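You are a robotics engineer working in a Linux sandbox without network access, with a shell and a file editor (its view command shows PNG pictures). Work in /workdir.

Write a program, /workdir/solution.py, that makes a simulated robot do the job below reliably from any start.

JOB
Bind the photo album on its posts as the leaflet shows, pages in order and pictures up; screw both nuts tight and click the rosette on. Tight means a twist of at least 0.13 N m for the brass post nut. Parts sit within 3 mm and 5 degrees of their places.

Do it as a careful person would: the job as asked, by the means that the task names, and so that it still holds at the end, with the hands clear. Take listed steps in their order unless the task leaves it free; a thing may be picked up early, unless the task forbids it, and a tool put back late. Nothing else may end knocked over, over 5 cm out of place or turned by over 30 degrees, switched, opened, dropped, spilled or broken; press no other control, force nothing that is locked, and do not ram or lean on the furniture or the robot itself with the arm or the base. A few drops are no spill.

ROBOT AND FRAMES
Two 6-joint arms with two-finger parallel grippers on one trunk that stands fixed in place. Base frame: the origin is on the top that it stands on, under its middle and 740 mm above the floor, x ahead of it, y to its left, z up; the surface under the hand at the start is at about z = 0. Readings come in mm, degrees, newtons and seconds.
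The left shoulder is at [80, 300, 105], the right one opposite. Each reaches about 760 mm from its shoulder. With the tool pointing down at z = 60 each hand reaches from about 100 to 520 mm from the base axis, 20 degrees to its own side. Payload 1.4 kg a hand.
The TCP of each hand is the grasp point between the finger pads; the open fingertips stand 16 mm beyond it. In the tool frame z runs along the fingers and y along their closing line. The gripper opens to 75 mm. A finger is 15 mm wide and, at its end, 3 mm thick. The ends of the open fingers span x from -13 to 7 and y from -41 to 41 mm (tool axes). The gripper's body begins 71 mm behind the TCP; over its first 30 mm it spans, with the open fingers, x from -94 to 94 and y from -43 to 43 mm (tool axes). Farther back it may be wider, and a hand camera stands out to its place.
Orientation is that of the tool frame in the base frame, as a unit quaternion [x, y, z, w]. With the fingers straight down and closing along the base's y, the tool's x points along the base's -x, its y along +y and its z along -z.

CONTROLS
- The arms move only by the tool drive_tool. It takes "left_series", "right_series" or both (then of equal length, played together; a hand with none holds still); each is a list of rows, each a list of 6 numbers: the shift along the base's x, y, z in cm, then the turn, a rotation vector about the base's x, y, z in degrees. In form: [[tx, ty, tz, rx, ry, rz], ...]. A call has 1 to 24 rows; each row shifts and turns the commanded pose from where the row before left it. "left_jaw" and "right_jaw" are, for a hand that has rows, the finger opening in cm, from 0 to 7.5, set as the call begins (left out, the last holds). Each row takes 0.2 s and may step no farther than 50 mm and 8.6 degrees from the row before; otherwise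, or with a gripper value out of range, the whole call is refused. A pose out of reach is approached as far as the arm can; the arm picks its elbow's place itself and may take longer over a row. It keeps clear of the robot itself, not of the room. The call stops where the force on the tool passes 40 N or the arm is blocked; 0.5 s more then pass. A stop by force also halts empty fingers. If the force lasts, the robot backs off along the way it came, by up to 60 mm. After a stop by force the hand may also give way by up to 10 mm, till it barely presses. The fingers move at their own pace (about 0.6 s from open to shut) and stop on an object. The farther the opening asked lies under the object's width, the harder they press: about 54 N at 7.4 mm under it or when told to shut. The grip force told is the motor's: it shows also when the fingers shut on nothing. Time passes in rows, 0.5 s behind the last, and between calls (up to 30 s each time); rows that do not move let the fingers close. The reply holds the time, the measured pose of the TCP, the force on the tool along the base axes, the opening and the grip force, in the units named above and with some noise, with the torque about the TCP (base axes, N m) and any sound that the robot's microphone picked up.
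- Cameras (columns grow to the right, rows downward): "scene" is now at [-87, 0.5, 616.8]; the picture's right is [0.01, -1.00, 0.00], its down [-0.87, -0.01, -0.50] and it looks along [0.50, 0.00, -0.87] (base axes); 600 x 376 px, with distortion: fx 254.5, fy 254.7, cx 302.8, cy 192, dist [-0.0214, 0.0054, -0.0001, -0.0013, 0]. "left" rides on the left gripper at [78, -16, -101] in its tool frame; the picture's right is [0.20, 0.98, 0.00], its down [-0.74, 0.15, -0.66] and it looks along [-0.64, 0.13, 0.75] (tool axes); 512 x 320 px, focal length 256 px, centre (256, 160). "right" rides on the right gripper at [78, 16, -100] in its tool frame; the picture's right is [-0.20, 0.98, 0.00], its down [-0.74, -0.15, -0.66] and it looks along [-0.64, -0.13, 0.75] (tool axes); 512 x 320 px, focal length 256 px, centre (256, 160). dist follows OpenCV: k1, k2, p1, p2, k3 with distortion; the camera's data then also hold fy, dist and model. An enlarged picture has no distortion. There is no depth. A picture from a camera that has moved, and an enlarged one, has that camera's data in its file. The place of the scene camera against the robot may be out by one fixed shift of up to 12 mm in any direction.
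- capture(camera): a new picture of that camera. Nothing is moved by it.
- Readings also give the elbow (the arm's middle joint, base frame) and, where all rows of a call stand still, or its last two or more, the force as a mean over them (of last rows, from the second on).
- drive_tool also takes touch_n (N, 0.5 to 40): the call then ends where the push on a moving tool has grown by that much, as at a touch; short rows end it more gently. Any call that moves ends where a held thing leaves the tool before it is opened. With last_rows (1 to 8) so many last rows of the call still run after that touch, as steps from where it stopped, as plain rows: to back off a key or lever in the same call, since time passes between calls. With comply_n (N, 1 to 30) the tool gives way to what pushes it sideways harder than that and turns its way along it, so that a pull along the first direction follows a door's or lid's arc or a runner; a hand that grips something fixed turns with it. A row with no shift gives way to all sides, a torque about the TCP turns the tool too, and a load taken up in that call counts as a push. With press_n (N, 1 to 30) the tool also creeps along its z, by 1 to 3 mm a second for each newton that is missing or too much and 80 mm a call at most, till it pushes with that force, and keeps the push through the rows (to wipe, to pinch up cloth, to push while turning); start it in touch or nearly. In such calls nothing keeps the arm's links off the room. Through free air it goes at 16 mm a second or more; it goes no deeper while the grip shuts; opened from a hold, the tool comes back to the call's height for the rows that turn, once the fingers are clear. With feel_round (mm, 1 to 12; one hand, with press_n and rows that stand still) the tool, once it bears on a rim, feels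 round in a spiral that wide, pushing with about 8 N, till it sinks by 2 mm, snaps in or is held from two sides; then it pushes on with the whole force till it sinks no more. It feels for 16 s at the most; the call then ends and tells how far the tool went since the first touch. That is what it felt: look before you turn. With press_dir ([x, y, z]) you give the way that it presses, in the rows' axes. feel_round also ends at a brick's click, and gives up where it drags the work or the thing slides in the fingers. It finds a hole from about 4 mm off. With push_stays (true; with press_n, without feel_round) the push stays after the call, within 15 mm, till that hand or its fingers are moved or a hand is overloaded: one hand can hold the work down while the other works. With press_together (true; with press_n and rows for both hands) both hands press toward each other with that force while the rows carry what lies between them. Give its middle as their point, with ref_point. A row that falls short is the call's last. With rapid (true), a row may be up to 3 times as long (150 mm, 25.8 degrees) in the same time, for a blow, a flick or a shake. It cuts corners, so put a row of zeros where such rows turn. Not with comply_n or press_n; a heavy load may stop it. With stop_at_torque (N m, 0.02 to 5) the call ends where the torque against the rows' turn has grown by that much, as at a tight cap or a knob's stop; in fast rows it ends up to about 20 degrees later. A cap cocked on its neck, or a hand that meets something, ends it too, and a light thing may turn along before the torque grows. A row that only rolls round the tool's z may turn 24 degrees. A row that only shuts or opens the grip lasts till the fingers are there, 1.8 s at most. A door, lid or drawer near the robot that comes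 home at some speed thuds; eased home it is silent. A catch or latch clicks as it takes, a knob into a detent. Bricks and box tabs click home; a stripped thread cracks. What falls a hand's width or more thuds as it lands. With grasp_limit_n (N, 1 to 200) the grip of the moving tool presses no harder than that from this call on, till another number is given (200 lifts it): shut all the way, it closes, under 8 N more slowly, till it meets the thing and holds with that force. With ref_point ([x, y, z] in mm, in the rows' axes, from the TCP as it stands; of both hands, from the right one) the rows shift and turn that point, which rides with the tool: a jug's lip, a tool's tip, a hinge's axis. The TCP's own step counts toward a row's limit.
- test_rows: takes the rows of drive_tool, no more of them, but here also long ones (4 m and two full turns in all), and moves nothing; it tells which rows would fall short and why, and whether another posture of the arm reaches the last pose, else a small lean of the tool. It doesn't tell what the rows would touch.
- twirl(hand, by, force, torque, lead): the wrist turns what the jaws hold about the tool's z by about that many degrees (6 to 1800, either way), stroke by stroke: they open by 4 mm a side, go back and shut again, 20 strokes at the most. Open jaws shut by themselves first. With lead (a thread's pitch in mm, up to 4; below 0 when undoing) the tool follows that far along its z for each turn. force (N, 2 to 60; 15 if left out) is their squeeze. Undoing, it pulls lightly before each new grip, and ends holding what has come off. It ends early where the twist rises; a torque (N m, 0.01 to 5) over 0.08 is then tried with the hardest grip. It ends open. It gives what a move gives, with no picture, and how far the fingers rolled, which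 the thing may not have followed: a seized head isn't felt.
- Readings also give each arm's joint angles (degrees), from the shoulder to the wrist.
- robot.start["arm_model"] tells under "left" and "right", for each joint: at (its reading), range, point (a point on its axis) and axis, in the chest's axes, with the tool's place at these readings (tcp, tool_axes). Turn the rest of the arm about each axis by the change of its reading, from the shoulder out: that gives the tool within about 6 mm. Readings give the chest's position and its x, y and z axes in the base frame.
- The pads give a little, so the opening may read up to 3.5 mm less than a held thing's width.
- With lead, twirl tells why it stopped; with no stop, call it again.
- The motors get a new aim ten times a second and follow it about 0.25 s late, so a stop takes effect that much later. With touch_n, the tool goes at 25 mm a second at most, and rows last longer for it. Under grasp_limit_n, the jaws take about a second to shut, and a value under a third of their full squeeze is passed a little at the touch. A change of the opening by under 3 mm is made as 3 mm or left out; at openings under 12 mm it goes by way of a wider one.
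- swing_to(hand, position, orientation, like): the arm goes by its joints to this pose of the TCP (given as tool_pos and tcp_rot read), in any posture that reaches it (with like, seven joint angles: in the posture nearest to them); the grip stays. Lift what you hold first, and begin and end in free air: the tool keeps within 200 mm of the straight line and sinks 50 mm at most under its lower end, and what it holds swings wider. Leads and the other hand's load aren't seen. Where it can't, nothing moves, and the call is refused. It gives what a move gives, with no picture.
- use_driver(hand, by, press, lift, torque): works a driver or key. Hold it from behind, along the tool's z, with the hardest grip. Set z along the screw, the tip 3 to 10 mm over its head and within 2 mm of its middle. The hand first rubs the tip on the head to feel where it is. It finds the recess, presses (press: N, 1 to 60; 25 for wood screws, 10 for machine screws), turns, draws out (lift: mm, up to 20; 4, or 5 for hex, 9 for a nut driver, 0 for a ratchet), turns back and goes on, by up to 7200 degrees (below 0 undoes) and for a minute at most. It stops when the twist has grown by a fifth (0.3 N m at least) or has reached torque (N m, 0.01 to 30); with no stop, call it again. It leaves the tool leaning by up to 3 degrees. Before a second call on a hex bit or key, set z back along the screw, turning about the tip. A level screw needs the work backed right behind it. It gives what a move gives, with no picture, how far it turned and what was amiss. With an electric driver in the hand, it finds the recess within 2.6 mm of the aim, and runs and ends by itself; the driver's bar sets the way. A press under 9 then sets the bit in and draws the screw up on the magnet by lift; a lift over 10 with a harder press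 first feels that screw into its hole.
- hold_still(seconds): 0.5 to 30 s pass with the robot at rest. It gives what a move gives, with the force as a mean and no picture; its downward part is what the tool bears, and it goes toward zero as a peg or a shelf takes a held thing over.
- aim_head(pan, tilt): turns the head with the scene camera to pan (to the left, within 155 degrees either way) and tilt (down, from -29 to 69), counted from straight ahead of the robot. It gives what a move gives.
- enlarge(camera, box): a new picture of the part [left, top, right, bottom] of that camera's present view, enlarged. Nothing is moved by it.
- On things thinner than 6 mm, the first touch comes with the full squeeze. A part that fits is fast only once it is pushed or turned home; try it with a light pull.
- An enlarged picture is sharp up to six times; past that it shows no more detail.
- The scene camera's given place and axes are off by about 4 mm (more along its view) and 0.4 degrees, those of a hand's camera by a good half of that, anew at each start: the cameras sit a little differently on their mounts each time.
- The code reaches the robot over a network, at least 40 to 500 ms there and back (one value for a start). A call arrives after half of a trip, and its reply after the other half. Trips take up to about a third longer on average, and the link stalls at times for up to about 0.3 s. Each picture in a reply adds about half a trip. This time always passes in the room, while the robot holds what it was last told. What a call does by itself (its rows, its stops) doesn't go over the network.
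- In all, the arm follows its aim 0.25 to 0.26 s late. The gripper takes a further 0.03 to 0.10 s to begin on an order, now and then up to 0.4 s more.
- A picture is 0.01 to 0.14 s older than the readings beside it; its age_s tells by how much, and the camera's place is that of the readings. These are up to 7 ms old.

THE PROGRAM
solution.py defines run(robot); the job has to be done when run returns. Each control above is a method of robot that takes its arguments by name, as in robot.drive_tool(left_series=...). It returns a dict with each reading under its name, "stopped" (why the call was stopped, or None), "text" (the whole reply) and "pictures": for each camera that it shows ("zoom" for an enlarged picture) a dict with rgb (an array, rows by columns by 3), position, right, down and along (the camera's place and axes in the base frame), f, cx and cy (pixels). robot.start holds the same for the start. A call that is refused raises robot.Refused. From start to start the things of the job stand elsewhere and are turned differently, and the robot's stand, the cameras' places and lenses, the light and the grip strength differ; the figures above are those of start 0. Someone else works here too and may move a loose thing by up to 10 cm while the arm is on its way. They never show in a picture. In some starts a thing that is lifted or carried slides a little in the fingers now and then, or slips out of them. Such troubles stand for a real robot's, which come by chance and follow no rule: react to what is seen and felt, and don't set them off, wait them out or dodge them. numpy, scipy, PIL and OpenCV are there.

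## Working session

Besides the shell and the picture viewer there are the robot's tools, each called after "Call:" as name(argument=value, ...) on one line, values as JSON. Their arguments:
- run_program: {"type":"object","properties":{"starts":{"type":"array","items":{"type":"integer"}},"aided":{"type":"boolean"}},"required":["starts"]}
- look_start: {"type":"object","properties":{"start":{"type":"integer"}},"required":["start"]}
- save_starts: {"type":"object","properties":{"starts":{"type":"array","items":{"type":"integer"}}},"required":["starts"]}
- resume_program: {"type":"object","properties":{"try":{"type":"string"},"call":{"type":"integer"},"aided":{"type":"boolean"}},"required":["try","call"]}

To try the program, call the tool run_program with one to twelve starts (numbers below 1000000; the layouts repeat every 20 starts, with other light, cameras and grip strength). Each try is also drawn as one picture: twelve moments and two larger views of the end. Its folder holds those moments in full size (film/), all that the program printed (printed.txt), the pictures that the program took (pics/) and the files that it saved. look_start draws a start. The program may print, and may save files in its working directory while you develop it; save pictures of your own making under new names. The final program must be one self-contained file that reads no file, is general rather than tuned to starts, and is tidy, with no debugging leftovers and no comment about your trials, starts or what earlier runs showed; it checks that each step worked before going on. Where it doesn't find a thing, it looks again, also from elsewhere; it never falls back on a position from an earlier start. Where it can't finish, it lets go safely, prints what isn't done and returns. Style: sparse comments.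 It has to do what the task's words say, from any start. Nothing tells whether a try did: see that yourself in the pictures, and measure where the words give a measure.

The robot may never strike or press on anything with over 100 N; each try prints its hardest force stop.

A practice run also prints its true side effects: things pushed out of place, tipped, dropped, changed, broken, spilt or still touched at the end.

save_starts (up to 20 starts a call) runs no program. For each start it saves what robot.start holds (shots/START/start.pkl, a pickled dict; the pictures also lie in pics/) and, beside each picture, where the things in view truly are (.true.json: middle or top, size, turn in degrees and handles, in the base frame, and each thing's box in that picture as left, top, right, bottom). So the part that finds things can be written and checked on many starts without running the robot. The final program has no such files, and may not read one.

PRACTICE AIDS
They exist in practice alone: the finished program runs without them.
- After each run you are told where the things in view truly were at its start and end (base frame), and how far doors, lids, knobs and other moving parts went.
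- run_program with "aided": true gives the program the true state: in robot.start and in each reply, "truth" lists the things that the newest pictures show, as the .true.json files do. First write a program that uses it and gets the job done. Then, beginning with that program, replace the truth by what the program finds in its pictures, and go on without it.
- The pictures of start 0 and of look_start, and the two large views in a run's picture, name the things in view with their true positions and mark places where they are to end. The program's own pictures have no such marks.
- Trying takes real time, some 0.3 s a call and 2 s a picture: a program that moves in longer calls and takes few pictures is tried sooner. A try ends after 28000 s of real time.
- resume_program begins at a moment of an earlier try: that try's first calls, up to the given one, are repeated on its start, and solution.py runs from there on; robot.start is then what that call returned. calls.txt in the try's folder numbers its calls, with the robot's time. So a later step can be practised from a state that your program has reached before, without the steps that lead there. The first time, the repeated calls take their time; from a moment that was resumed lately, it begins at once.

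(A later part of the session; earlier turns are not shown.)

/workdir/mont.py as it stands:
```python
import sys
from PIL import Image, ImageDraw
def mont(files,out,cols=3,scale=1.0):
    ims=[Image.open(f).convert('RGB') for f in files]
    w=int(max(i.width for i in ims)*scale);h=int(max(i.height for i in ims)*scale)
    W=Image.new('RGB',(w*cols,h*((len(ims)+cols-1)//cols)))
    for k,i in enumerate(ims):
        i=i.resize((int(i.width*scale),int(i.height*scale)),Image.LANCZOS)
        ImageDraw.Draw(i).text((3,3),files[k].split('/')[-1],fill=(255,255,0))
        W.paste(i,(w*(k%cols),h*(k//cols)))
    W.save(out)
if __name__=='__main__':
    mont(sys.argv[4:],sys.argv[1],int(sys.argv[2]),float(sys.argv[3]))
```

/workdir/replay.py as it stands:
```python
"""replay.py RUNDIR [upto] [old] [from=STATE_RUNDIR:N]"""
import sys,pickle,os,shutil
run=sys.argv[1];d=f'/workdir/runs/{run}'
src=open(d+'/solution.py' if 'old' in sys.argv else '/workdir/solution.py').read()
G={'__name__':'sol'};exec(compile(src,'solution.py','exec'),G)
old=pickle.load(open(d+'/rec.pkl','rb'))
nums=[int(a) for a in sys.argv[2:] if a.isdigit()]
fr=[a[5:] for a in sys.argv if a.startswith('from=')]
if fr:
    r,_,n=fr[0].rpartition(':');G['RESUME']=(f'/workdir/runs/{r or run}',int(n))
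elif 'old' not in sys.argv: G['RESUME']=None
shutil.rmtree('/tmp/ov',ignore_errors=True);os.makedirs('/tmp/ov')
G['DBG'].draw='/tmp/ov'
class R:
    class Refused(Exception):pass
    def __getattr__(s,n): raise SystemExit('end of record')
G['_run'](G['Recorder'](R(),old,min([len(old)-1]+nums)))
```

```bash
cd /workdir && cat src/2_vision.py
```

```text
# Colours as (log red/green, log blue/green), relative to the grey mat.
HUES = dict(blue=(-0.36, 0.37), yellow=(0.19, -0.78), pink=(0.6, 0.25), green=(-0.48, -0.43), orange=(0.54, -0.6),
            cover=(-0.5, 0.03), back=(-0.5, 0.03), spacer=(0.27, -0.39), posts=(0.26, -0.8), nut=(0.28, -0.95),
            rosette=(1.05, 0.05))
RADIUS = dict(nut=10.4, rosette=13.8)
PAGES = ('blue', 'yellow', 'pink', 'green', 'orange')
PHOTO = ((-25, 9), (-67, 67))
LABELS = [((-18, 0), (22, 66)), ((-18, 0), (-66, -22))]


def half_width(kind):
    return 8.0 if kind == 'spacer' else 28.0


def thickness(kind):
    return dict(spacer=4.0, cover=4.0, back=5.0, nut=14.0, rosette=12.0).get(kind, 3.0)


def holes(kind):
    return POSTS - [20.0 * (kind == 'spacer'), 0]


def shapes(kind):
    """Convex pieces whose outlines show in a picture: the 'body', an 'inlay' of other colour, or a 'hole'."""
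    if kind == 'posts':
        tip = [(2.4, POST_TOP - 10), (2.4, POST_TOP - 1.5), (1.4, POST_TOP)]
        return [('tip', lathe(tip, at, 16)) for at in POSTS]
    if kind == 'nut':
        return [('body', lathe([(10.25, 5), (10.25, 13.2), (9.5, 14)])), ('body', lathe([(6, 0), (6, 5)])), ('hole', lathe([(2.7, 14)], n=16))]
    if kind == 'rosette':
        return [('body', lathe([(14.1, 2), (14.1, 9), (11, 12)], n=12))]
    w, t = half_width(kind), thickness(kind)
    out = [('body', block((-w, w), (-75, 75), (0, t)))]
    if kind != 'back':
        out += [('hole', lathe([(3.1, t)], at, 24)) for at in holes(kind)]
    if kind in PAGES:
        out.append(('inlay', block(*PHOTO, (t, t + 4))))
    if kind == 'cover':
        out += [('inlay', block(*label, (t,))) for label in LABELS]
    return out


def chroma(rgb):
    log = np.log(np.maximum(rgb, 0) + 6)
    return np.stack([log[..., 0] - log[..., 1], log[..., 2] - log[..., 1]], -1)


def likeness(colours, kind, pale=1.0):
    """0 to 1: how well chroma values fit a kind's hue, with more room in saturation than in tint."""
    hue, richest = np.array(HUES[kind]), 1.75 if kind == 'spacer' else 2.1
    size = np.linalg.norm(hue)
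    along = colours @ hue / size ** 2
    across = colours @ np.array([-hue[1], hue[0]]) / size / (0.05 + 0.2 * size)
    return np.clip((along / pale - 0.35) / 0.35, 0, 1) * np.clip((richest - along) / 0.5, 0, 1) * np.exp(-0.5 * across ** 2)


class Thing:
    def __init__(self, kind, T):
        self.kind, self.T = kind, T
        self.shapes = shapes(kind) if kind in HUES else []
        self.views, self.astray = [], False

    @property
    def p(self):
        return self.T[:3, 3]

    def points(self):
        return carry(self.T, np.vstack([points for _, points in self.shapes]))


class View:
    """A picture. Its camera is a Thing that several views may share."""

    def __init__(self, picture, camera, cast):
        self.rgb = picture['rgb'].astype(np.float32)
        self.f, self.centre = picture['f'], np.array([picture['cx'], picture['cy']], float)
        self.camera, self.cast = camera, cast
        self.size = np.array(self.rgb.shape[1::-1])
        self.clear = np.ones(self.rgb.shape[:2], np.float32)

    def project(self, points):
        q = (points - self.camera.p) @ self.camera.T[:3, :3]
        return q[..., :2] / np.maximum(q[..., 2:], 1) * self.f + self.centre - 0.5, q[..., 2]

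    def on_plane(self, uv, z):
        ray = self.camera.T[:3, :3] @ np.r_[(np.asarray(uv) + 0.5 - self.centre) / self.f, 1]
        return self.camera.p + ray * (z - self.camera.p[2]) / min(ray[2], -1e-3)

    def sample(self, image, uv):
        grid = uv.reshape(len(uv), -1, 2).astype(np.float32)
        return cv2.remap(image, grid, None, cv2.INTER_LINEAR).reshape(uv.shape[:-1] + image.shape[2:])

    def sees(self, points):
        uv, depth = self.project(np.atleast_2d(points))
        return (self.sample(self.clear, uv) > 0.99) & (depth > 15)

    def hide(self, points, margin=3):
        uv, depth = self.project(points)
        if depth.max() > 10:
            hull = cv2.convexHull(np.clip(uv, -8000, 8000).round().astype(np.int32))
            cv2.fillConvexPoly(self.clear, hull, 0)
            cv2.polylines(self.clear, [hull], True, 0, 2 * margin)

    def colours(self, rgb):
        return chroma(rgb) - self.cast

    def margin(self, thing):
        """The colours along a flat part's top by its holes, as far as they are in sight."""
        w = half_width(thing.kind)
        X = carry(thing.T, block((w - 12, w - 8, w - 4), np.linspace(-70, 70, 15), (thickness(thing.kind),)))
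        return self.colours(self.sample(self.rgb, self.project(X)[0]))[self.sees(X)]

    def sheen(self, thing):
        """How much of its saturation a flat part's top keeps; seen at a slant it pales."""
        colours, hue = self.margin(thing), np.array(HUES[thing.kind])
        return 1.0 if len(colours) < 6 else float(np.clip(np.percentile(colours @ hue, 35) / (hue @ hue), 0.3, 1))

    def shows(self, thing):
        """Whether a flat part's own colour is seen where it is thought to be."""
        like = likeness(self.margin(thing), thing.kind, self.sheen(thing))
        DBG.log('   shows', thing.kind, len(like), like.sum() / max(1, len(like)))  #dbg
        return like.sum() > 0.45 * max(len(like), 6)

    def backdrop(self, kind, centre):
        """How pale a round part may be taken to be, given what surrounds it; its sides mirror that."""
        uv = self.project(centre + carry(pose(R=self.camera.T[:3, :3]), lathe([(RADIUS[kind] + 8, 0)])))[0]
        hue = np.array(HUES[kind])
        along = self.colours(self.sample(self.rgb, uv)) @ hue / (hue @ hue)
        return 0.42 + 1.8 * np.clip(np.percentile(along, 75), 0, 0.3)

    def plan(self, xs, ys, z):
        """The picture laid flat on a level plane (rows along x, columns along y), and where it is valid."""
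        uv, depth = self.project(np.stack([*np.meshgrid(xs, ys, indexing='ij'), np.full((len(xs), len(ys)), z)], -1))
        return self.sample(self.rgb, uv), self.sample(self.clear, uv) * (depth > 15)

    def outline(self, points, step):
        """Points along the outline of a convex piece, their outward normals in the picture, and their segments."""
        uv, depth = self.project(points)
        if depth.min() < 5 or (uv.max(0) < 0).any() or (uv.min(0) > self.size).any():
            return None
        a = cv2.convexHull(uv.astype(np.float32), returnPoints=False)[:, 0]
        b = np.roll(a, -1)
        length = np.linalg.norm(uv[b] - uv[a], axis=1) + 1e-9
        ends = np.cumsum(length)
        step = np.clip(ends[-1] / 20, 1.0, step)
        s = np.arange(step / 2, ends[-1], max(step, ends[-1] / 600))
        k = np.searchsorted(ends, s)
        t = 1 - (ends[k] - s) / length[k]
        if len(points) <= 8:
            straight = np.minimum(t, 1 - t) * length[k] > 2
            k, t = k[straight], t[straight]
        a, b = a[k], b[k]
        t = t * depth[a] / (t * depth[a] + (1 - t) * depth[b])
        normal = unit(uv[b] - uv[a]) @ np.array([[0, -1], [1, 0]])
        normal *= np.sign(((uv[a] - uv.mean(0)) * normal).sum(1))[:, None]
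        return points[a] + (points[b] - points[a]) * t[:, None], normal, a, b


class Edges:
    """Where the outlines of one thing are found in one view."""

    def __init__(self, view, thing, reach):
        self.view, self.thing = view, thing
        rows, self.tried, self.holes = [np.zeros((0, 8))], 0, []
        self.pales = (0.42, 1.1) if thing.kind in RADIUS else (1.0,) if thing.kind == 'posts' else (view.sheen(thing),)
        for role, local in thing.shapes:
            points = carry(thing.T, local)
            found = view.outline(points, 4.0)
            if found is None or (role in ('hole', 'inlay') and (view.camera.p - thing.p) @ thing.T[:3, 2] < 0):
                continue
            X, normal, a, b = found
            low = np.maximum(local[a, 2], local[b, 2]) < local[:, 2].min() + 0.01
            low &= np.ptp(local[:, 2]) > 0
            keep = view.sees(X) & ~(low & (role == 'tip')) if len(X) else np.zeros(0, bool)
            if keep.sum() < 4:
                continue
            X, normal, low = X[keep], normal[keep] * (1 if role in ('body', 'tip') else -1), low[keep]
            uv, depth = view.project(X)
            span = min(reach, 3.0) if role == 'hole' else reach
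            offset, good = self.search(uv, normal, np.clip(span * view.f / np.median(depth), 2, 40), role)
            weight = np.where(low, 0.3, 1.0) * dict(tip=2.0, hole=1.5).get(role, 1.0)
            rows.append(np.c_[carry(inv(thing.T), X), uv + normal * offset[:, None], normal, weight][good])
            self.tried += len(X)
            if role == 'hole':
                self.holes.append(good.mean())
        rows = np.vstack(rows)
        self.local, self.uv, self.normal, self.weight = rows[:, :3], rows[:, 3:5], rows[:, 5:7], rows[:, 7]

    def search(self, uv, normal, span, role):
        view = self.view
        s = np.arange(-np.ceil(span) - 3, np.ceil(span) + 3.1, 0.5)
        tangent = normal[:, ::-1] * [1, -1]
        grid = (uv[:, None, None] + normal[:, None, None] * s[:, None, None]
                + tangent[:, None, None] * np.array([-1.0, 0, 1])[:, None])
        rgb, clear = view.sample(view.rgb, grid).mean(2), view.sample(view.clear, grid).min(2) > 0.99
        like = np.mean([likeness(view.colours(rgb), self.thing.kind, pale) for pale in self.pales], 0)
        if role == 'hole':
            light = np.log(rgb.sum(2) + 18)
            like = like * np.exp(-0.5 * ((light - np.median(light[:, :4])) / 0.14) ** 2)
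        inner, outer = (rgb[:, 1:-11] + rgb[:, 3:-9]) / 2, (rgb[:, 9:-3] + rgb[:, 11:-1]) / 2
        step = (like[:, 1:-11] + like[:, 3:-9] - like[:, 9:-3] - like[:, 11:-1]) / 2 * (clear[:, 1:-11] & clear[:, 11:-1])
        change, s = rgb[:, 5:-7] - rgb[:, 7:-5], s[6:-6]
        slope = np.maximum((change * unit(inner - outer)).sum(2), 0)
        best = (np.maximum(step, 0) ** 2 * np.sqrt(slope) * np.exp(-0.5 * (s / span) ** 2)).argmax(1)
        each = np.arange(len(uv))
        slope = np.maximum((change * unit(inner - outer)[each, best][:, None]).sum(2), 0) ** 2
        offset = s[best]
        for _ in range(2):
            w = slope * np.exp(-0.5 * (s - offset[:, None]) ** 2 / 1.2 ** 2) + 1e-12
            offset = (w * s).sum(1) / w.sum(1)
        return offset, (step[each, best] > 0.35) & (np.abs(offset - s[best]) < 2)

    def misfit(self):
        """Distances in pixels, their slopes against a shift of the points, the points, and pixels per mm."""
        view = self.view
        X = carry(self.thing.T, self.local)
        uv, depth = view.project(X)
        flat = (uv + 0.5 - view.centre) / view.f
        slope = np.c_[self.normal, -(self.normal * flat).sum(1)] @ view.camera.T[:3, :3].T * (view.f / depth)[:, None]
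        return ((uv - self.uv) * self.normal).sum(1), slope, X, view.f / depth

    def hits(self):
        r, _, _, scale = self.misfit()
        return int((np.abs(r) < np.maximum(1.0, 0.6 * scale)).sum())


class Fit:
    """Moves the free things (cameras or parts, each with a prior covariance) till the outlines match the views."""

    def __init__(self, views, things, free, reaches=(4, 2, 1, 1)):
        self.slot = {thing: slice(6 * i, 6 * i + 6) for i, thing in enumerate(free)}
        first = {thing: thing.T.copy() for thing in free}
        for reach in reaches:
            self.edges = [Edges(view, thing, reach) for view in views for thing in things]
            for _ in range(4):
                H, g = np.zeros((6 * len(free),) * 2), np.zeros(6 * len(free))
                for thing, k in self.slot.items():
                    H[k, k] = np.linalg.inv(free[thing])
                    g[k] = H[k, k] @ between(first[thing], thing.T)
                for edges in self.edges:
                    if len(edges.uv) < 4:
                        continue
                    r, slope, X, scale = edges.misfit()
                    J = np.zeros((len(r), len(g)))
                    for thing, sign in ((edges.thing, 1), (edges.view.camera, -1)):
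                        if thing in self.slot:
                            J[:, self.slot[thing]] = sign * np.c_[slope, np.cross(X - thing.p, slope)]
                    soft = np.maximum(0.5, 0.25 * reach * scale)
                    w = edges.weight / (1 + (r / soft) ** 2) / (1 + soft ** 2) * 0.8
                    H += J.T @ (J * w[:, None])
                    g += J.T @ (w * r)
                d = -np.linalg.solve(H, g) if free else g
                for thing, k in self.slot.items():
                    thing.T = nudge(thing.T, d[k])
        self.cov = np.linalg.inv(H) if free else H
        DBG.fit(self, views, things)  #dbg

    def covariance(self, thing):
        return self.cov[self.slot[thing], self.slot[thing]]

    def count(self, thing=None, view=None):
        """How many outline points were found where they belong, and which share that is of those in sight."""
        chosen = [e for e in self.edges if thing in (None, e.thing) and view in (None, e.view)]
        hits = sum(e.hits() for e in chosen)
        return hits, hits / max(1, sum(e.tried for e in chosen))

    def holds(self, thing=None, view=None, hits=30, share=0.5):
        n, part = self.count(thing, view)
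        return n >= hits and part >= share


def stencil(kind, yaw, mm):
    """Weights that add up a flat part's colour where it belongs and take it off around it and on its inlays."""
    k = np.arange(-86, 86.1, mm)
    x, y = np.moveaxis(np.stack(np.meshgrid(k, k, indexing='ij'), -1) @ spin(z=yaw)[:2, :2], -1, 0)
    w = half_width(kind)
    body = (np.abs(x) < w) & (np.abs(y) < 75)
    rim = (np.abs(x) < w + 9) & (np.abs(y) < 84) & ~((np.abs(x) < w + 3) & (np.abs(y) < 78))
    inlay = np.zeros_like(body)
    for xs, ys in [PHOTO] if kind in PAGES else LABELS if kind == 'cover' else []:
        inlay |= (x > xs[0]) & (x < xs[1]) & (y > ys[0]) & (y < ys[1])
    body &= ~inlay
    return (body / body.sum() - rim / rim.sum() - 0.7 * inlay / max(1, inlay.sum())).astype(np.float32)


def spot_flat(view, kind, xs, ys, z, most, mm=2.0):
    """Rough poses of flat parts of one kind within a region, best first."""
    xs, ys = np.arange(xs[0] - 90, xs[1] + 90, mm), np.arange(ys[0] - 90, ys[1] + 90, mm)
    rgb, clear = view.plan(xs, ys, z + thickness(kind))
    like = (likeness(view.colours(rgb), kind) * clear).astype(np.float32)
    yaws = np.arange(-84, 96, 6) if kind in ('spacer', 'back') else np.arange(-174, 186, 6)
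    best, which = np.full(like.shape, -1.0, np.float32), np.zeros(like.shape)
    for yaw in yaws:
        score = cv2.filter2D(like, -1, stencil(kind, yaw, mm), borderType=cv2.BORDER_CONSTANT)
        which[score > best] = yaw
        best = np.maximum(best, score)
    edge = int(88 / mm)
    best[:edge], best[-edge:], best[:, :edge], best[:, -edge:] = -1, -1, -1, -1
    X, Y = np.meshgrid(xs, ys, indexing='ij')
    found = []
    while len(found) < most and best.max() > 0.2:
        i = np.unravel_index(best.argmax(), best.shape)
        T = shift(X[i], Y[i], z) @ spin(z=which[i])
        found.append(Thing(kind, T))
        local = np.abs(np.stack([X - X[i], Y - Y[i]], -1) @ T[:2, :2])
        best[(local[..., 0] < 1.6 * half_width(kind)) & (local[..., 1] < 100)] = -1
    return found


def spot_round(view, kind, xs, ys, z=14.0):
    """Rough middles of the nuts or rosettes within a region, best first."""
    xs, ys, r = np.arange(xs[0] - 20, xs[1] + 20.0), np.arange(ys[0] - 20, ys[1] + 20.0), RADIUS[kind]
    rgb, clear = view.plan(xs, ys, z)
    like = likeness(view.colours(cv2.GaussianBlur(rgb, (0, 0), 1)), kind, 1.1 if kind == 'nut' else 0.85) * clear
    out = np.hypot(*np.mgrid[-25:26, -25:26])
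    disc, ring = out < r - 1, (out > r + 6) & (out < r + 10)
    score = cv2.filter2D(like.astype(np.float32), -1, disc / disc.sum() - 1.5 * ring / ring.sum(), borderType=cv2.BORDER_CONSTANT)
    found = []
    while score.max() > 0.4 and len(found) < 8:
        i, j = np.unravel_index(score.argmax(), score.shape)
        found.append(np.array([xs[i], ys[j], z]))
        cv2.circle(score, (int(j), int(i)), int(1.8 * r), 0, -1)
    return found


def middle(thing):
    return carry(thing.T, (0, 0, 9.5 if thing.kind == 'nut' else 6))


def round_part(kind, centre, axis):
    side = unit(np.cross(axis, (0.01, 1, 0.02)))
    thing = Thing(kind, pose(R=np.c_[side, np.cross(axis, side), axis]))
    thing.T = shift(*(centre - middle(thing))) @ thing.T
    return thing


class Patch:
    """The bit of a view round a nut or rosette, at 3 pixels a mm, to try silhouettes on."""

    def __init__(self, view, kind, centre):
        self.view = view
        self.uv, depth = view.project(centre)
        self.scale = 3 * depth / view.f
        grid = self.uv + np.stack(np.mgrid[-90:91, -90:91][::-1], -1) / self.scale
        self.rgb = view.sample(cv2.GaussianBlur(view.rgb, (0, 0), 0.6), grid)
        self.clear = view.sample(view.clear, grid)
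        self.like = ((likeness(view.colours(self.rgb), kind, view.backdrop(kind, centre)) - 0.5) * self.clear).astype(np.float32)

    def pixels(self, points):
        return (self.view.project(points)[0] - self.uv) * self.scale + 90

    def match(self, thing, play):
        """Area in square mm that speaks for a pose, when its silhouette may shift by some mm; and that shift."""
        mask, n = np.zeros((181, 181), np.float32), int(3 * play)
        for _, points in thing.shapes:
            cv2.fillConvexPoly(mask, cv2.convexHull((16 * self.pixels(carry(thing.T, points))).astype(np.int32)), 1, shift=4)
        score = cv2.matchTemplate(self.like, mask[n:181 - n, n:181 - n], cv2.TM_CCORR)
        return score.max() / 9, (np.array(cv2.minMaxLoc(score)[3]) - n) / 3

    def shows_top(self, thing):
        """Above 0 if the face seen is the top: a nut's is plain round a sharp hole, the rosette's has no hole."""
        light = np.log(self.rgb.sum(2) + 18)
        picture = cv2.GaussianBlur(np.dstack([light, chroma(self.rgb)[..., 1]]), (0, 0), 1.3)
        edge = np.sqrt(sum((g ** 2).sum(2) for g in np.gradient(picture, axis=(0, 1))))
        offset = 3 * self.match(thing, 3)[1]

        def mean(image, radii):
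            ring = carry(thing.T, lathe([(r, thickness(thing.kind)) for r in radii]))
            return self.view.sample(image.astype(np.float32), offset + self.pixels(ring)).mean()

        if thing.kind == 'rosette':
            return 5 * (mean(light, (0.5, 1, 1.5)) - mean(light, (5, 6))) + 1.5
        face = mean(edge, (5, 6, 7, 8))
        return np.log(mean(edge, (2.2, 2.6, 3)) / face * 0.015 / face)


def axis_of(patches, kind, centre, leans):
    """The axis of a round part that explains its silhouettes: upright or at one of the leans, either way round."""
    def score(axis):
        return sum(patch.match(round_part(kind, centre, axis), 8)[0] for patch in patches)

    def leaning(angle, azimuth):
        return (spin(z=azimuth) @ spin(y=angle))[:3, 2]

    angle, azimuth = max(((a, b) for a in leans for b in range(0, 360, 15)), key=lambda k: score(leaning(*k)))
    play = (-6, 0, 6) if len(leans) > 3 else (0,)
    axis = max((leaning(angle + a, azimuth + b) for a in play for b in range(-9, 10, 3)), key=score)
    DBG.log('   axis', axis, score(axis), score(UP))  #dbg
    if max(score(UP), score(-UP)) > score(axis) - (0.02 if len(leans) > 3 else 0.04) * abs(score(axis)) / len(patches) ** 0.7:
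        axis = UP
    evidence = (score(axis) - score(-axis)) / 4 / len(patches) * (kind == 'nut')
    for patch in patches:
        facing = unit(patch.view.camera.p - centre) @ axis
        if abs(facing) > 0.6:
            evidence += np.sign(facing) * np.clip(patch.shows_top(round_part(kind, centre, np.sign(facing) * axis)), -2, 2) / len(patches)
    DBG.log('   evidence', evidence)  #dbg
    return axis if evidence >= 0 else -axis


def read_round(kind, views, centre, leans):
    """The pose of a nut or rosette, its axis from all the views and its place from the last; None if it isn't one."""
    for _ in range(2):
        patches = [Patch(view, kind, centre) for view in views]
        thing = round_part(kind, centre, axis_of(patches, kind, centre, leans))
        thing.T = max((thing.T @ spin(z=a) for a in range(0, 30, 3)), key=lambda T: patches[-1].match(Thing(kind, T), 8)[0])
        fit = Fit(views[-1:], [thing], {thing: spread(5, 0.1)}, (5, 2.5, 1.2, 1))
        centre = middle(thing)
    area = patches[-1].match(thing, 2)[0]
    DBG.log('   round', kind, centre, thing.T[:3, 2], fit.count(), area)  #dbg
    return thing if fit.holds(hits=10, share=0.3) and area > 0.55 * RADIUS[kind] ** 2 else None


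def swing_camera(view, things, degrees):
    """Coarse search for the turn of a camera that lays the things' colours on their models."""
    colours = view.colours(cv2.GaussianBlur(view.rgb, (0, 0), 1))
    a = np.radians(np.arange(-degrees, degrees + 0.1, 0.7))
    turns = view.camera.T[:3, :3] @ Rotation.from_rotvec(block(a, a, a[::3])).as_matrix()
    score = np.zeros(len(turns))
    for thing in things:
        if thing.kind in LEAFLET + ['back']:
            like = (likeness(colours, thing.kind) * view.clear).astype(np.float32)
            like, w, ys = cv2.GaussianBlur(like, (0, 0), 1.5), half_width(thing.kind), np.linspace(-70, 70, 8)
            for xs, along, weight in (((3 - w, w - 4), ys, 1), ((-w - 7, w + 7), ys, -0.8), ((0,), (-71, 71), 2), ((0,), (-83, 83), -2)):
                q = np.einsum('nj,kji->kni', carry(thing.T, block(xs, along, (3,))) - view.camera.p, turns)
                score += weight * view.sample(like, q[..., :2] / np.maximum(q[..., 2:], 1) * view.f + view.centre).sum(1)
    view.camera.T = pose(view.camera.p, turns[score.argmax()])


def picture_pose(picture):
    axes = np.array([picture['right'], picture['down'], picture['along']]).T
    return pose(picture['position'], Rotation.from_matrix(axes).as_matrix())


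def frame(T, f, centre, size, points, most=6.0):
    """The box to enlarge so that it holds the points."""
    q = carry(inv(T), points)
    uv = q[:, :2] / np.maximum(q[:, 2:], 10) * f + centre
    low, high = np.clip(uv.min(0), 0, size), np.clip(uv.max(0), 0, size)
    half = size / 2 * np.clip(((high - low) / size).max(), 1 / most, 0.9)
    middle = np.clip((low + high) / 2, half, size - half)
    return [int(round(v)) for v in (*(middle - half), *(middle + half))]


class Head:
    """The scene camera. Once aimed it stays put, so one corrected pose serves for all its pictures."""

    def __init__(self, robot):
        self.robot, self.cast = robot, np.zeros(2)

    def aim(self, pan, tilt):
        self.robot.aim_head(pan=pan, tilt=tilt)
        self.robot.hold_still(seconds=0.5)
        picture = self.robot.capture(camera='scene')['pictures']['scene']
        self.camera = Thing('camera', picture_pose(picture))
        self.lens = picture['f'], np.array([picture['cx'], picture['cy']]), np.array(picture['rgb'].shape[1::-1])

    def look(self, points):
        box = frame(self.camera.T, *self.lens, points)
        return View(self.robot.enlarge(camera='scene', box=box)['pictures']['zoom'], self.camera, self.cast)


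def colour_cast(view, xs, ys):
    """Chroma of the grey mat, taken as the commonest nearly neutral colour in a region."""
    rgb, clear = view.plan(np.arange(*xs, 4.0), np.arange(*ys, 4.0), MAT)
    rgb = rgb[(clear > 0.99) & (rgb.mean(-1) > 60) & (rgb.max(-1) < 245)]
    colours, cast = chroma(rgb), np.zeros(2)
    for width in (0.15, 0.1, 0.06):
        near = np.linalg.norm(colours - cast, axis=1) < width
        if near.sum() > 50:
            cast = np.median(colours[near], axis=0)
    return cast
```

```bash
cd /workdir && grep -E "posts \[|^Trouble with the blue|locate right|hanging -?[0-9]\.0" runs/042_start61/log.txt | cut -c1-220 | head -30; cat /tmp/ov.sh
```

```text
[20 12s 24r] posts [343.51  84.26   9.  ] -0.14
[43 54s 51r] locate right 9 (334, 0.5)
[45 56s 53r] locate right 0 (455, 0.6)
[47 59s 55r] locate right 0 (406, 0.5)
[49 63s 57r] locate right 0 (322, 0.51)
[51 66s 59r] locate right 0 (403, 0.5)
[53 68s 61r] locate right 0 (295, 0.44)
[53 68s 61r] locate right 4 (306, 0.45)
[56 72s 64r] locate right 0 (422, 0.49)
[69 87s 74r] posts [343.51  84.26   9.  ] -0.14 [(3, 0.75), (0, 0.0)] top [ 0.49 -0.01 -0.31  0.16  1.16  0.15] [(166, 0.81), (55, 0.36)]
Trouble with the blue part: the album is not in sight.
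[76 101s 85r] locate right 0 (391, 0.46)
[79 101s 87r] posts [343.59  84.02   9.  ] -0.18 [(3, 0.75), (0, 0.0)] top [ 0.45  0.22 -0.33  0.16  1.25  0.17] [(166, 0.81), (58, 0.37)]
Trouble with the blue part: the album is not in sight.
[107 143s 117r] locate right 0 (421, 0.47)
[122 162s 129r] posts [343.59  84.02   9.  ] -0.18 [(3, 0.75), (0, 0.0)] top [ 0.47  0.23 -0.34  0.13  1.27  0.14] [(166, 0.81), (62, 0.4)]
[209 223s 224r] hanging 0.0 [ 0.34 -0.9  -1.55  0.54 -0.05  0.34] [(397, 0.96), (35, 0.11)]
[209 223s 224r] hanging 6.0 [ 0.24 -0.93 -1.41  0.59 -0.03  0.37] [(399, 0.97), (31, 0.1)]
[214 229s 227r] locate right 0 (326, 0.54)
[216 231s 229r] locate right 0 (268, 0.53)
[240 269s 252r] locate right 0 (348, 0.57)
[242 270s 254r] locate right 0 (266, 0.52)
[266 308s 277r] locate right 0 (328, 0.54)
[268 310s 278r] locate right 0 (265, 0.52)
[292 348s 301r] locate right 0 (328, 0.54)
[294 350s 302r] locate right 0 (265, 0.52)
[318 388s 327r] locate right 0 (341, 0.56)
[320 390s 328r] locate right 0 (263, 0.51)
[344 428s 352r] locate right 0 (337, 0.56)
[346 430s 354r] locate right 0 (265, 0.52)
#!/bin/bash
# ov.sh RUN n1 n2 ... : overlays of the fits at these calls into /tmp/keep
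cd /workdir; run=$1; shift; last=${@: -1}
from=$(ls runs/$run | grep -oP 'state\K[0-9]+' | sort -n | awk -v n=$1 '$1<n{m=$1} END{print m}')
timeout 500 python3 replay.py $run $last $OLD from=$run:$from >/tmp/ov.log 2>&1
mkdir -p /tmp/keep; for n in "$@"; do cp /tmp/ov/$(printf %04d $n).png /tmp/keep/${run}_$n.png; done
```

```bash
cd /workdir && grep -hE "errors|head " runs/042_start61/log.txt | cut -c1-260; for s in 70 78 72 60 75 76 79 63 68 71 73; do grep -hE "errors" runs/042_start$s/log.txt | sed -E 's/.*errors (left|right).*cast/\1/' | tr '\n' ' '; grep -E "head " runs/042_start$s/log.txt | sed -E 's/.*cast/head/'; done; /tmp/ov.sh 042_start61 45 69 216; ls /tmp/keep | grep start61; python3 mont.py /tmp/m.png 1 1 /tmp/keep/042_start61_45.png /tmp/keep/042_start61_69.png /tmp/keep/042_start61_216.png
```

```text
[20 12s 24r] head [ 0.    0.   -8.32 -0.01 -0.23  0.  ] cast [ 0.02 -0.02]
[40 45s 47r] errors left [ 0.15 -0.12 -0.02 -0.82  0.07  0.17] [-9.28 -0.   -0.43] [-3.14  0.46  4.07] [ 3.77 -1.74 -1.26] cast [-0.03  0.01]
[53 68s 61r] errors right [-0.65  0.11  0.5   0.77 -1.8   5.69] [-1.76 17.76  0.13] [-1.32 -0.18  1.03] [ 4.12  0.98 -1.11] cast [-0.04  0.07]
left [-0.03 -0.  ] right [-0.03  0.  ] head [-0.03  0.01]
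left [-0.01  0.02] right [ 0.01 -0.01] head [-0.01  0.01]
left [0.   0.04] right [0.02 0.01] head [-0.02  0.05]
left [-0.03  0.07] right [-0.02  0.06] head [-0.02  0.06]
left [-0.04  0.07] right [-0.01  0.03] head [-0.03  0.07]
left [ 0.   -0.02] right [-0.03 -0.02] head [-0.04 -0.01]
left [-0.02  0.01] right [-0.01 -0.02] head [-0.   -0.04]
left [-0.02  0.01] right [-0.04  0.02] head [-0.   -0.01]
left [ 0.02 -0.01] right [0.02 0.  ] head [-0.    0.01]
left [0.04 0.01] right [0.02 0.  ] head [-0.02  0.03]
left [-0.02  0.  ] right [-0.05  0.04] head [-0.05  0.04]
042_start61_216.png
042_start61_45.png
042_start61_69.png
```

View /tmp/m.png

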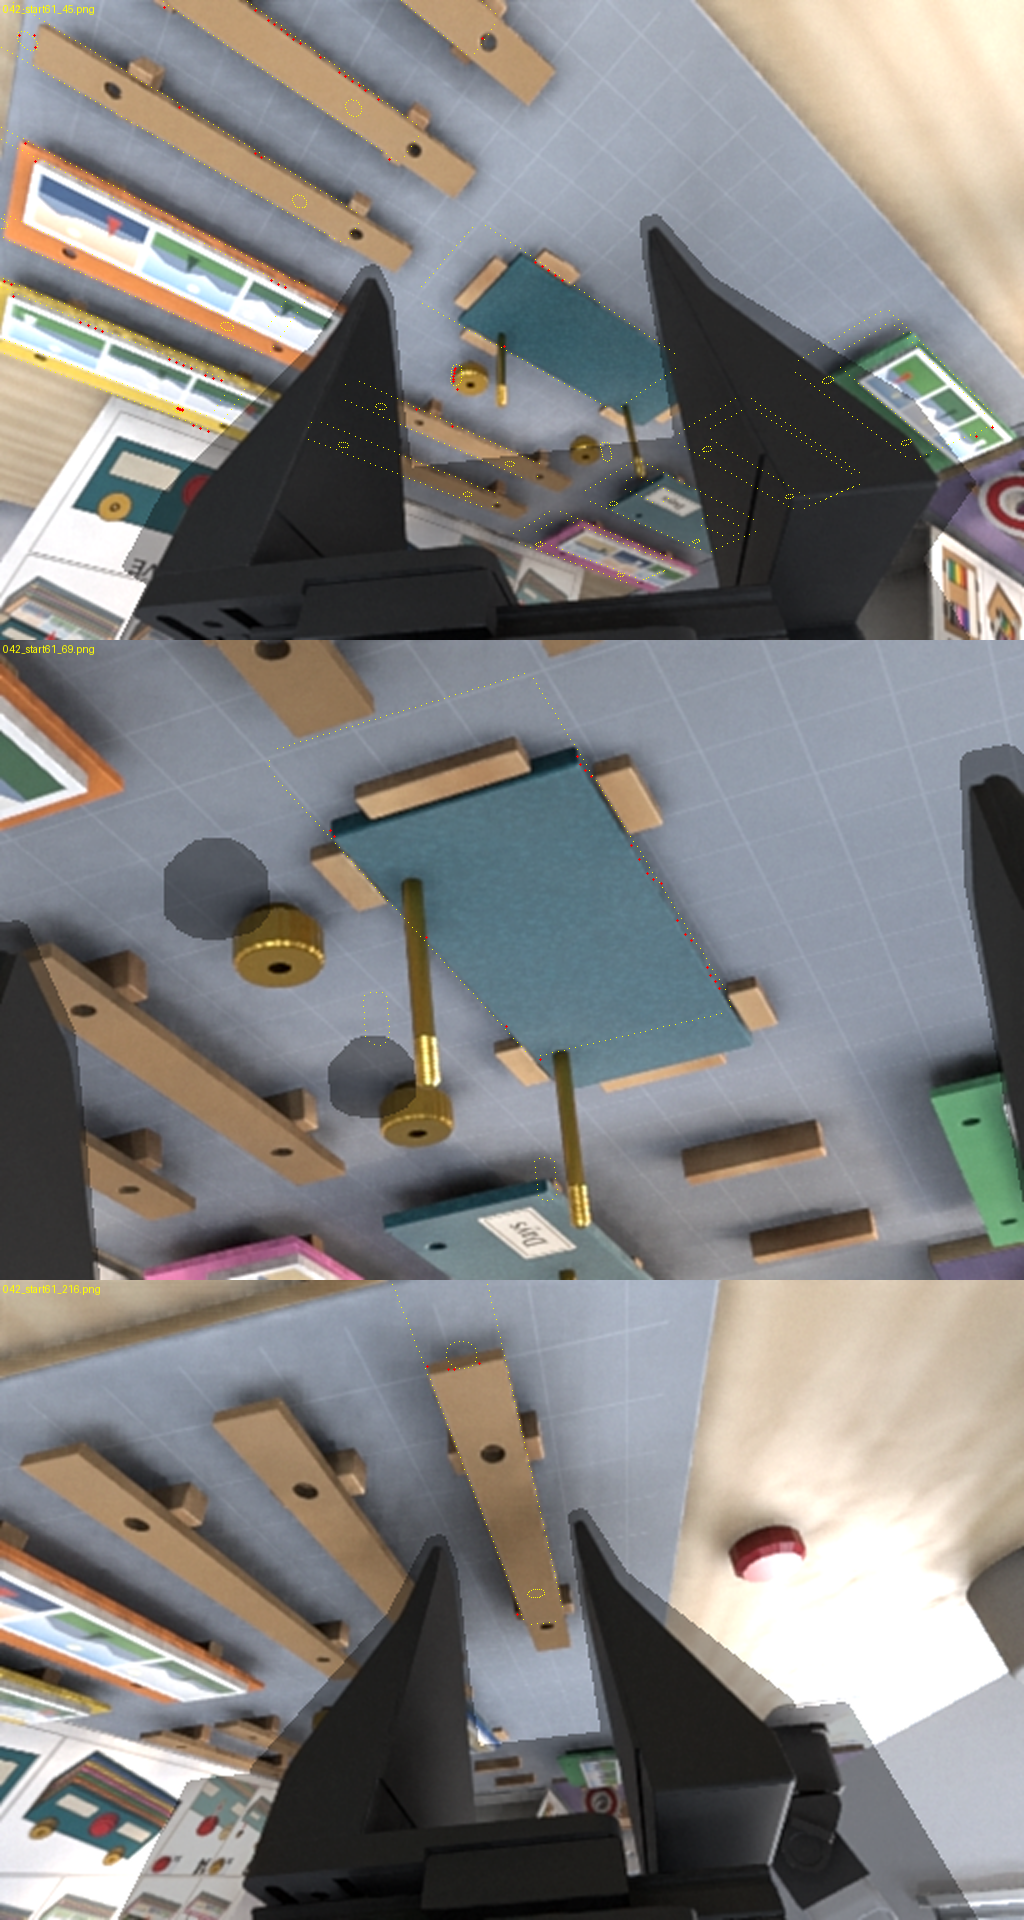

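```bash
cd /workdir && cat src/3_arm.py
```

```text
JOINTS = [0, 1, 3, 4, 5, 6]
APEX = np.array([[2.0, -39.3, 17.0], [2.0, 39.3, 17.0]])
CAMERA = np.vstack([block((55, 100), (-42, 42), (-85, -135)), block((-10,), (-20, 20), (-110, -150))])
TIP = block((-7, 3.5), (0,), (16.5,))
TUCKED = np.radians([0, -15, 112, 66, 90, 0])
HOVER = 98.0


def hover(T):
    return shift(z=HOVER - T[2, 3]) @ T


def fingertips(gap):
    return np.vstack([TIP + (0, y, 0) for y in (-gap / 2, gap / 2)])


def gripper(gap):
    """Convex pieces of a hand, in its tool frame."""
    pieces = []
    for side in (-1, 1):
        h = gap / 2
        knee = np.vstack([block((-30, 5), (h,), (-10,)), block((-28, 3), (h + 9,), (-10,))])
        tip = block((-7, 4), (h, h + 3), (17,))
        root = np.vstack([block((-60, 8), (h,), (-62,)), block((-60,), (h,), (-37,)), block((-60, 3), (h + 29,), (-62, -48))])
        pieces += [np.vstack([knee, tip]) * [1, side, 1], np.vstack([knee, root]) * [1, side, 1]]
    return pieces + [block((-80, 12), (-50, 50), (-56, -95)), block((-80, -9), (-36, 36), (-95, -190))]


@lru_cache
def skin(gap):
    """Points all over a hand with its camera."""
    t = np.linspace(0, 1, 9)[:, None, None, None]
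    pieces = gripper(gap) + [CAMERA, block((-94, 94), (-43, 43), (-71, -101))]
    return np.unique(np.vstack([(piece[:, None] * t + piece * (1 - t)).reshape(-1, 3) for piece in pieces]).round(1), axis=0)


class Arm:
    """One arm, with a model of how its true pose differs from its readings, learnt from its camera.

    The error terms are: joint offsets (6), sag under gravity (6), the place of the arm's foot (6),
    the camera's seat on the hand (6) and the hand's seat on the wrist (3).
    """

    def __init__(self, robot, side):
        self.robot, self.side, self.sign = robot, side, 1 if side == 'left' else -1
        model, chest = robot.start['arm_model'][side], np.array(robot.start['chest position'])
        self.zero, self.limits = np.radians(model['at'])[JOINTS], np.radians(model['range'])[JOINTS]
        self.pivots, self.axes = np.array(model['point'])[JOINTS] + chest, unit(np.array(model['axis'])[JOINTS])
        self.home = pose(model['tcp'] + chest, Rotation.from_matrix(np.array(model['tool_axes']).T).as_matrix())
        self.errors = np.zeros(27)
        self.doubt = np.diag(np.r_[np.radians([2.5] * 6 + [0, 0.1, 0.1, 0.4, 0.8, 0]), [6, 6, 3], np.radians([0.3] * 3),
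                                   [2.0] * 3, np.radians([0.25] * 3), [3.0] * 3] ** 2)
        self.take(robot.start)
        picture = robot.start['pictures'][side]
        self.mount = inv(self.reading) @ picture_pose(picture)
        self.lens = picture['f'], np.array([picture['cx'], picture['cy']]), np.array(picture['rgb'].shape[1::-1])
        self.cast, self.fix, self.origin, self.views = np.zeros(2), np.eye(4), np.zeros(3), 0
        self.load = self.source = None

    def take(self, reply):
        side = self.side
        self.reading = pose(reply[side + '_tool_pos'], Rotation.from_quat(reply[side + '_tcp_rot']).as_matrix())
        self.q = np.radians(reply[side + '_joint angles'])[JOINTS]
        self.gap, self.force = reply[side + '_finger_gap'], np.array(reply[side + '_force'])
        self.twist = reply[side + '_torque'][2]
        return reply

    def chain(self, q):
        T, pivots, axes = np.eye(4), np.zeros((6, 3)), np.zeros((6, 3))
        for i in range(6):
            pivots[i], axes[i] = carry(T, self.pivots[i]), T[:3, :3] @ self.axes[i]
            R = turn(self.axes[i] * (q[i] - self.zero[i]))
            T = T @ pose(self.pivots[i] - R @ self.pivots[i], R)
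        return T @ self.home, pivots, axes

    def warp(self, q, errors=None):
        """What has to be put before a read pose to give the true one."""
        errors = self.errors if errors is None else errors
        T, pivots, axes = self.chain(q)
        centres = np.vstack([(pivots[1:4] + pivots[2:5]) / 2, pivots[5], (2 * pivots[5] + T[:3, 3]) / 3])
        weights = np.array([0.015, 0.010, 0.0045, 0.004, 0.009])
        torque = np.array([(np.cross(UP, centres - pivots[i]) @ axes[i] * weights)[max(i - 1, 0):].sum() for i in range(6)])
        bent = self.chain(q + errors[:6] + errors[6:12] * (torque - [0, 8.5, 5.8, 0, 0, 0]))[0]
        foot = shift(*self.pivots[0])
        return nudge(foot, errors[12:18]) @ inv(foot) @ bent @ shift(*errors[24:27]) @ inv(T)

    def seat(self, errors=None):
        return nudge(self.mount, (self.errors if errors is None else errors)[18:24])

    @property
    def T(self):
        return self.fix @ self.warp(self.q) @ self.reading

    def learn(self, residual, noise):
        """Kalman update of the error terms from a function that gives what a measurement misses by."""
        r = residual(self.errors)
        J = np.array([(r - residual(self.errors + 1e-4 * e)) / 1e-4 for e in np.eye(len(self.errors))]).T
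        gain = self.doubt @ J.T @ np.linalg.inv(J @ self.doubt @ J.T + noise)
        self.errors = self.errors + gain @ r
        self.doubt = self.doubt - gain @ J @ self.doubt
        self.origin = (self.warp(self.zero) @ self.home - self.home)[:3, 3]

    def learn_camera(self, T, cov):
        DBG.log('cam', self.side, 'miss', between(self.warp(self.q) @ self.reading, T @ inv(self.seat())) * [1, 1, 1, 57.3, 57.3, 57.3], 'sd', np.sqrt(np.diag(cov))[:3])  #dbg
        self.learn(lambda e: between(self.warp(self.q, e) @ self.reading @ self.seat(e), T), cov + spread(0.8, 0.2))
        self.fix = T @ inv(self.warp(self.q) @ self.reading @ self.seat())
        self.views += 1

    def learn_fingers(self, views):
        """Finds the open fingertips, which stay put while the background changes, and so the camera's seat."""
        f, centre, _ = self.lens
        light = cv2.resize(np.mean([v.rgb.mean(2) for v in views], 0), None, fx=4, fy=4, interpolation=cv2.INTER_CUBIC)

        def expected(errors):
            q = carry(inv(self.seat(errors)), APEX)
            return q[:, :2] / q[:, 2:] * f + centre

        tips = []
        for u, v in (expected(np.zeros(27)) * 4).astype(int):
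            patch = light[v - 64:v + 80, u - 64:u + 64]
            dark, bright = np.percentile(patch[-30:], 8), np.median(patch[:30])
            count, labels = cv2.connectedComponents((patch < 0.55 * dark + 0.45 * bright).astype(np.uint8))
            rows, columns = np.nonzero(labels == 1 + np.bincount(labels[-1], minlength=count + 1)[1:].argmax())
            if bright < 1.3 * dark or len(rows) < 500 or rows.min() < 4:
                return False
            tips.append([(u - 63.5 + columns[rows < rows.min() + 10].mean()) / 4, (v - 64 + rows.min()) / 4])
        miss = np.array(tips) - expected(np.zeros(27))
        DBG.log('fingers', self.side, miss.ravel())  #dbg
        if np.abs(miss[0] - miss[1]).max() > 7:
            return False
        self.learn(lambda e: (tips - expected(e)).ravel(), np.eye(4) * 0.5 ** 2)
        return True

    def joints(self, T, q):
        """The joint angles near q that give a pose by the arm's plain geometry, or None."""
        for _ in range(30):
            at, pivots, axes = self.chain(q)
            miss = between(at, T) * [1, 1, 1, 200, 200, 200]
            if np.abs(miss).max() < 0.01:
                return q
            J = np.vstack([np.cross(axes, at[:3, 3] - pivots).T, 200 * axes.T])
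            d = np.linalg.solve(J.T @ J + 20 * np.eye(6), J.T @ miss)
            q = np.clip(q + d * min(1, 0.5 / np.abs(d).max()), self.limits[:, 0] - 0.3, self.limits[:, 1] + 0.3)
        return None

    def solve(self, T, seed=None):
        """Joint readings that put the tool truly at T, or None."""
        q = self.facing(T[:3, 3]) if seed is None else seed
        for _ in range(2):
            q = None if q is None else self.joints(inv(self.warp(q)) @ T, q)
        return q

    def facing(self, point):
        q = np.radians([0, 15, 100, 60, 90, 0])
        d = point - self.pivots[0]
        q[0] = np.arctan2(d[1], d[0]) * self.axes[0, 2]
        return q

    def room(self, q):
        """Degrees left to a stretched elbow or a joint limit: of the readings, or the hard one just beyond it."""
        def margin(q, beyond):
            if q is None:
                return -90.0
            return np.degrees(min(np.r_[q - self.limits[:, 0], self.limits[:, 1] - q].min() + beyond, (q[2] - 0.3) / 2))

        room = margin(q, 0)
        if room < 0:
            return room
        return min(room, margin(self.joints(shift(*-self.origin) @ self.warp(q) @ self.chain(q)[0], q), 0.035))

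    def within_reach(self, T):
        """The pose, drawn in toward the arm's foot as far as that is needed."""
        inward = unit((self.pivots[0] - T[:3, 3]) * [1, 1, 0])
        for mm in range(0, 100, 8):
            if self.room(self.solve(shift(*inward * mm) @ T)) > 2.5:
                return shift(*inward * mm) @ T
        return T

    def rows(self, poses):
        steps = [between(a, b) for a, b in zip([self.reading] + poses[:-1], poses)]
        return [[float(v) for v in np.r_[d[:3] / 10, np.degrees(d[3:])]] for d in steps]

    def drive(self, rows, jaw=None, **options):
        if jaw is not None:
            options[self.side + '_jaw'] = float(np.clip(jaw, 0, 75)) / 10
            self.load = None
        for i in range(0, len(rows), 24):
            reply = self.take(self.robot.drive_tool(**{self.side + '_series': rows[i:i + 24]}, **options))
            DBG.reply(self, reply)  #dbg
            if self.load and self.gap < 6:
                lost, self.load = self.load, None
                raise Trouble(f'the {lost.kind} part slipped out of the fingers')
            if reply['stopped'] or 'out of reach' in reply['text']:
                break
        return reply

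    def reach(self, readings, jaw=None, **options):
        """Drives through read poses. If something holds the hand up, the command is taken back to where it got."""
        reply = self.drive(self.rows(readings), jaw, **options)
        mm, degrees = apart(self.reading, readings[-1])
        if mm > 7 or degrees > 2.5: DBG.log('short', self.side, mm, degrees, self.force)  #dbg
        if (mm > 16 or degrees > 5) and not reply['stopped'] and 'out of reach' not in reply['text']:
            self.slide(between(readings[-1], self.reading))
            raise Trouble(f'the {self.side} hand is held up')
        return reply

    def rest(self):
        return self.take(self.robot.hold_still(seconds=0.5))

    def jaw(self, opening, **options):
        return self.drive([[0.0] * 6] * 2, opening, **options)

    def grip(self, thing, width):
        """Shuts the fingers on a part and tells by their opening whether they have it."""
        self.jaw(0, grasp_limit_n=40)
        DBG.log('gripped', thing.kind, self.gap, self.force)  #dbg
        if abs(self.gap + 1 - width) < 4:
            self.load, self.source = thing, self.T
        return self.load is thing

    def release(self):
        self.jaw(self.gap + 16)

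    def rise(self):
        if self.T[2, 3] < HOVER - 5:
            self.move(self.within_reach(hover(self.T)))

    def set_down(self, T):
        """Lowers what the fingers hold to a tool pose, or till it touches, and leaves it there."""
        self.move(shift(z=14) @ T, pace=20)
        self.move(shift(z=6) @ T, pace=4)
        self.slide(np.r_[0, 0, T[2, 3] - 1.5 - self.T[2, 3], 0, 0, 0], pace=2, touch_n=10)
        DBG.log('set down', between(T, self.T) * DEG, self.force)  #dbg
        self.release()
        self.rest()
        self.rise()

    def put_back(self):
        self.travel(self.within_reach(hover(self.source)))
        self.set_down(shift(z=1) @ self.source)

    def follow(self, way, jaw=None, **options):
        """Moves the command through a series of shifts and turns (base axes), each counted from where it stands."""
        back = self.warp(self.q)[:3, :3].T
        steps = np.diff(np.vstack([way, way[-1], way[-1]]), axis=0, prepend=0)
        return self.drive(np.c_[steps[:, :3] @ back.T / 10, np.degrees(steps[:, 3:] @ back.T)].tolist(), jaw, **options)

    def slide(self, d, pace=15.0, jaw=None, **options):
        n = int(max(1, np.ceil(np.linalg.norm(d[:3]) / pace), np.ceil(np.degrees(np.linalg.norm(d[3:])) / 6)))
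        return self.follow(np.outer(np.arange(1, n + 1) / n, d), jaw, **options)

    def sway(self, d, width, phase):
        """Like `slide`, but the last millimetres down are slow and the hand swings through its line to all sides."""
        t = np.arange(1, 23) / 22
        quick, angle = np.minimum(1, 5 * t), 1.5 * np.pi * t + phase
        swing = width * np.sin(11 * np.pi * t)
        return self.follow(np.outer(quick, d) + np.c_[swing * np.cos(angle), swing * np.sin(angle), 6.5 * (quick - t), np.zeros((22, 3))])

    def move(self, T, pace=15.0, jaw=None, within=None, **options):
        """Takes the tool straight to a true pose; with `within`, corrects till it rests that near."""
        for _ in range(1 if within is None else 4):
            goal = inv(self.fix) @ T
            q = self.solve(goal, self.q)
            if q is None:
                raise Trouble('a pose is out of reach')
            d = between(self.reading, inv(self.warp(q)) @ goal)
            n = int(max(1, np.ceil(np.linalg.norm(d[:3]) / pace), np.ceil(np.degrees(np.linalg.norm(d[3:])) / 6)))
            reply = self.reach([nudge(self.reading, d * min(1, (i + 1) / n)) for i in range(n + 1)], jaw, **options)
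            mm, degrees = apart(self.T, T)
            if reply['stopped'] or within is None or (mm < within and degrees < within) or self.force[2] > 12:
                break
        return reply

    def trace(self, poses, jaw=None, catch_up=True, **options):
        """Takes the tool through true poses; without `catch_up` only by their steps, as suits a hand that is held."""
        q, readings = self.q, []
        for T in poses:
            q = self.solve(inv(self.fix) @ T, q)
            if q is None:
                raise Trouble('a pose is out of reach')
            readings.append(inv(self.warp(q)) @ inv(self.fix) @ T)
        rows = np.array(self.rows(readings))
        return self.drive((rows[1:] + catch_up * rows[0] / len(rows[1:])).tolist(), jaw, **options)

    def path(self, q):
        qs = [self.q + (q - self.q) * t for t in np.linspace(0, 1, 200)]
        poses = [self.chain(k)[0] for k in qs]
        cost = np.cumsum([0] + [max(mm / 38, degrees / 7) for mm, degrees in map(apart, poses[:-1], poses[1:])])
        n = int(np.ceil(cost[-1])) + 1
        marks = np.r_[0.5, np.ones(n - 2), 0.5].cumsum() / (n - 1) if n > 2 else np.arange(1, n + 1) / n
        low = min(poses[0][2, 3], poses[-1][2, 3])
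        poses = [self.chain(self.q + (q - self.q) * t)[0] for t in np.interp(marks * cost[-1], cost, np.linspace(0, 1, 200))]
        return [shift(z=max(0, low - T[2, 3])) @ T for T in poses]

    def allows(self, poses):
        """Asks the robot whether the tool gets to the first pose and on through the others without meeting it."""
        qs = [self.solve(T) for T in poses]
        if any(q is None for q in qs):
            return False
        way = self.path(qs[0])
        way = way[::-1][::len(way) // 12 + 1][::-1] + [self.chain(q)[0] for q in qs[1:]]
        try:
            return 'fall short' not in self.robot.test_rows(**{self.side + '_series': self.rows(way)})['text']
        except self.robot.Refused:
            return False

    def sweep(self, q, jaw=None):
        """Takes the joints evenly to these readings."""
        self.fix = np.eye(4)
        for _ in range(3):
            reply = self.reach(self.path(q), jaw)
            if reply['stopped']:
                raise Trouble(f'the {self.side} arm was stopped on its way: {reply["stopped"]}')
            if apart(self.reading, self.chain(q)[0])[0] < 15 and np.abs(self.q - q).max() < 0.1:
                return
        raise Trouble(f'the {self.side} arm does not get where it should')

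    def travel(self, T, jaw=None):
        q = self.solve(T)
        if self.room(q) < 0:
            raise Trouble('a pose is out of reach')
        if self.outward() > 40 and self.outward(q) < 30:
            self.park(20)
        self.sweep(q, jaw)

    def outward(self, q=None):
        return np.degrees((self.q if q is None else q)[0]) * self.axes[0, 2] * self.sign

    def park(self, degrees=20):
        """Folds the arm over its foot, turned outward."""
        q = TUCKED.copy()
        q[0] = np.radians(degrees) * self.axes[0, 2] * self.sign
        if np.abs(self.q - q).max() < 0.05:
            return
        if np.abs(self.q - q)[1:3].max() > 0.3 and degrees > self.outward() + 25:
            self.sweep(np.r_[self.q[0] + (q[0] - self.q[0]) * 0.2, q[1:]])
        self.sweep(q)

    def look(self, points=None, most=4.0):
        """A view from this hand's camera, enlarged on the points if there are any."""
        if points is None:
            picture = self.robot.capture(camera=self.side)['pictures'][self.side]
        else:
            box = frame(self.T @ self.seat(), *self.lens, points, most)
            picture = self.robot.enlarge(camera=self.side, box=box)['pictures']['zoom']
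        self.reading = picture_pose(picture) @ inv(self.mount)
        view = View(picture, Thing('camera', self.T @ self.seat()), self.cast)
        self.mask(view, 2 if points is None else 4)
        return view

    def mask(self, view, margin=4):
        T = self.T
        foreign = np.linalg.norm(view.camera.p - carry(T, self.mount[:3, 3])) > 40
        for piece in gripper(self.gap) + [CAMERA] * int(foreign):
            view.hide(carry(T, piece), margin)

    def aimed(self, point, azimuth, elevation, distance):
        """The tool pose whose camera looks at a point from that side."""
        seat = self.seat()
        x, _, z = seat[:3, 2]
        tilt = np.degrees(np.arcsin(min(1, np.sin(np.radians(elevation)) / np.hypot(x, z))) - np.arctan2(z, -x))
        axis = (pointing(0, tilt) @ seat)[:3, 2]
        T = pointing(azimuth + 180 - np.degrees(np.arctan2(axis[1], axis[0])), tilt)
        return shift(*(point - carry(T @ seat, (0, 0, distance)))) @ T
```

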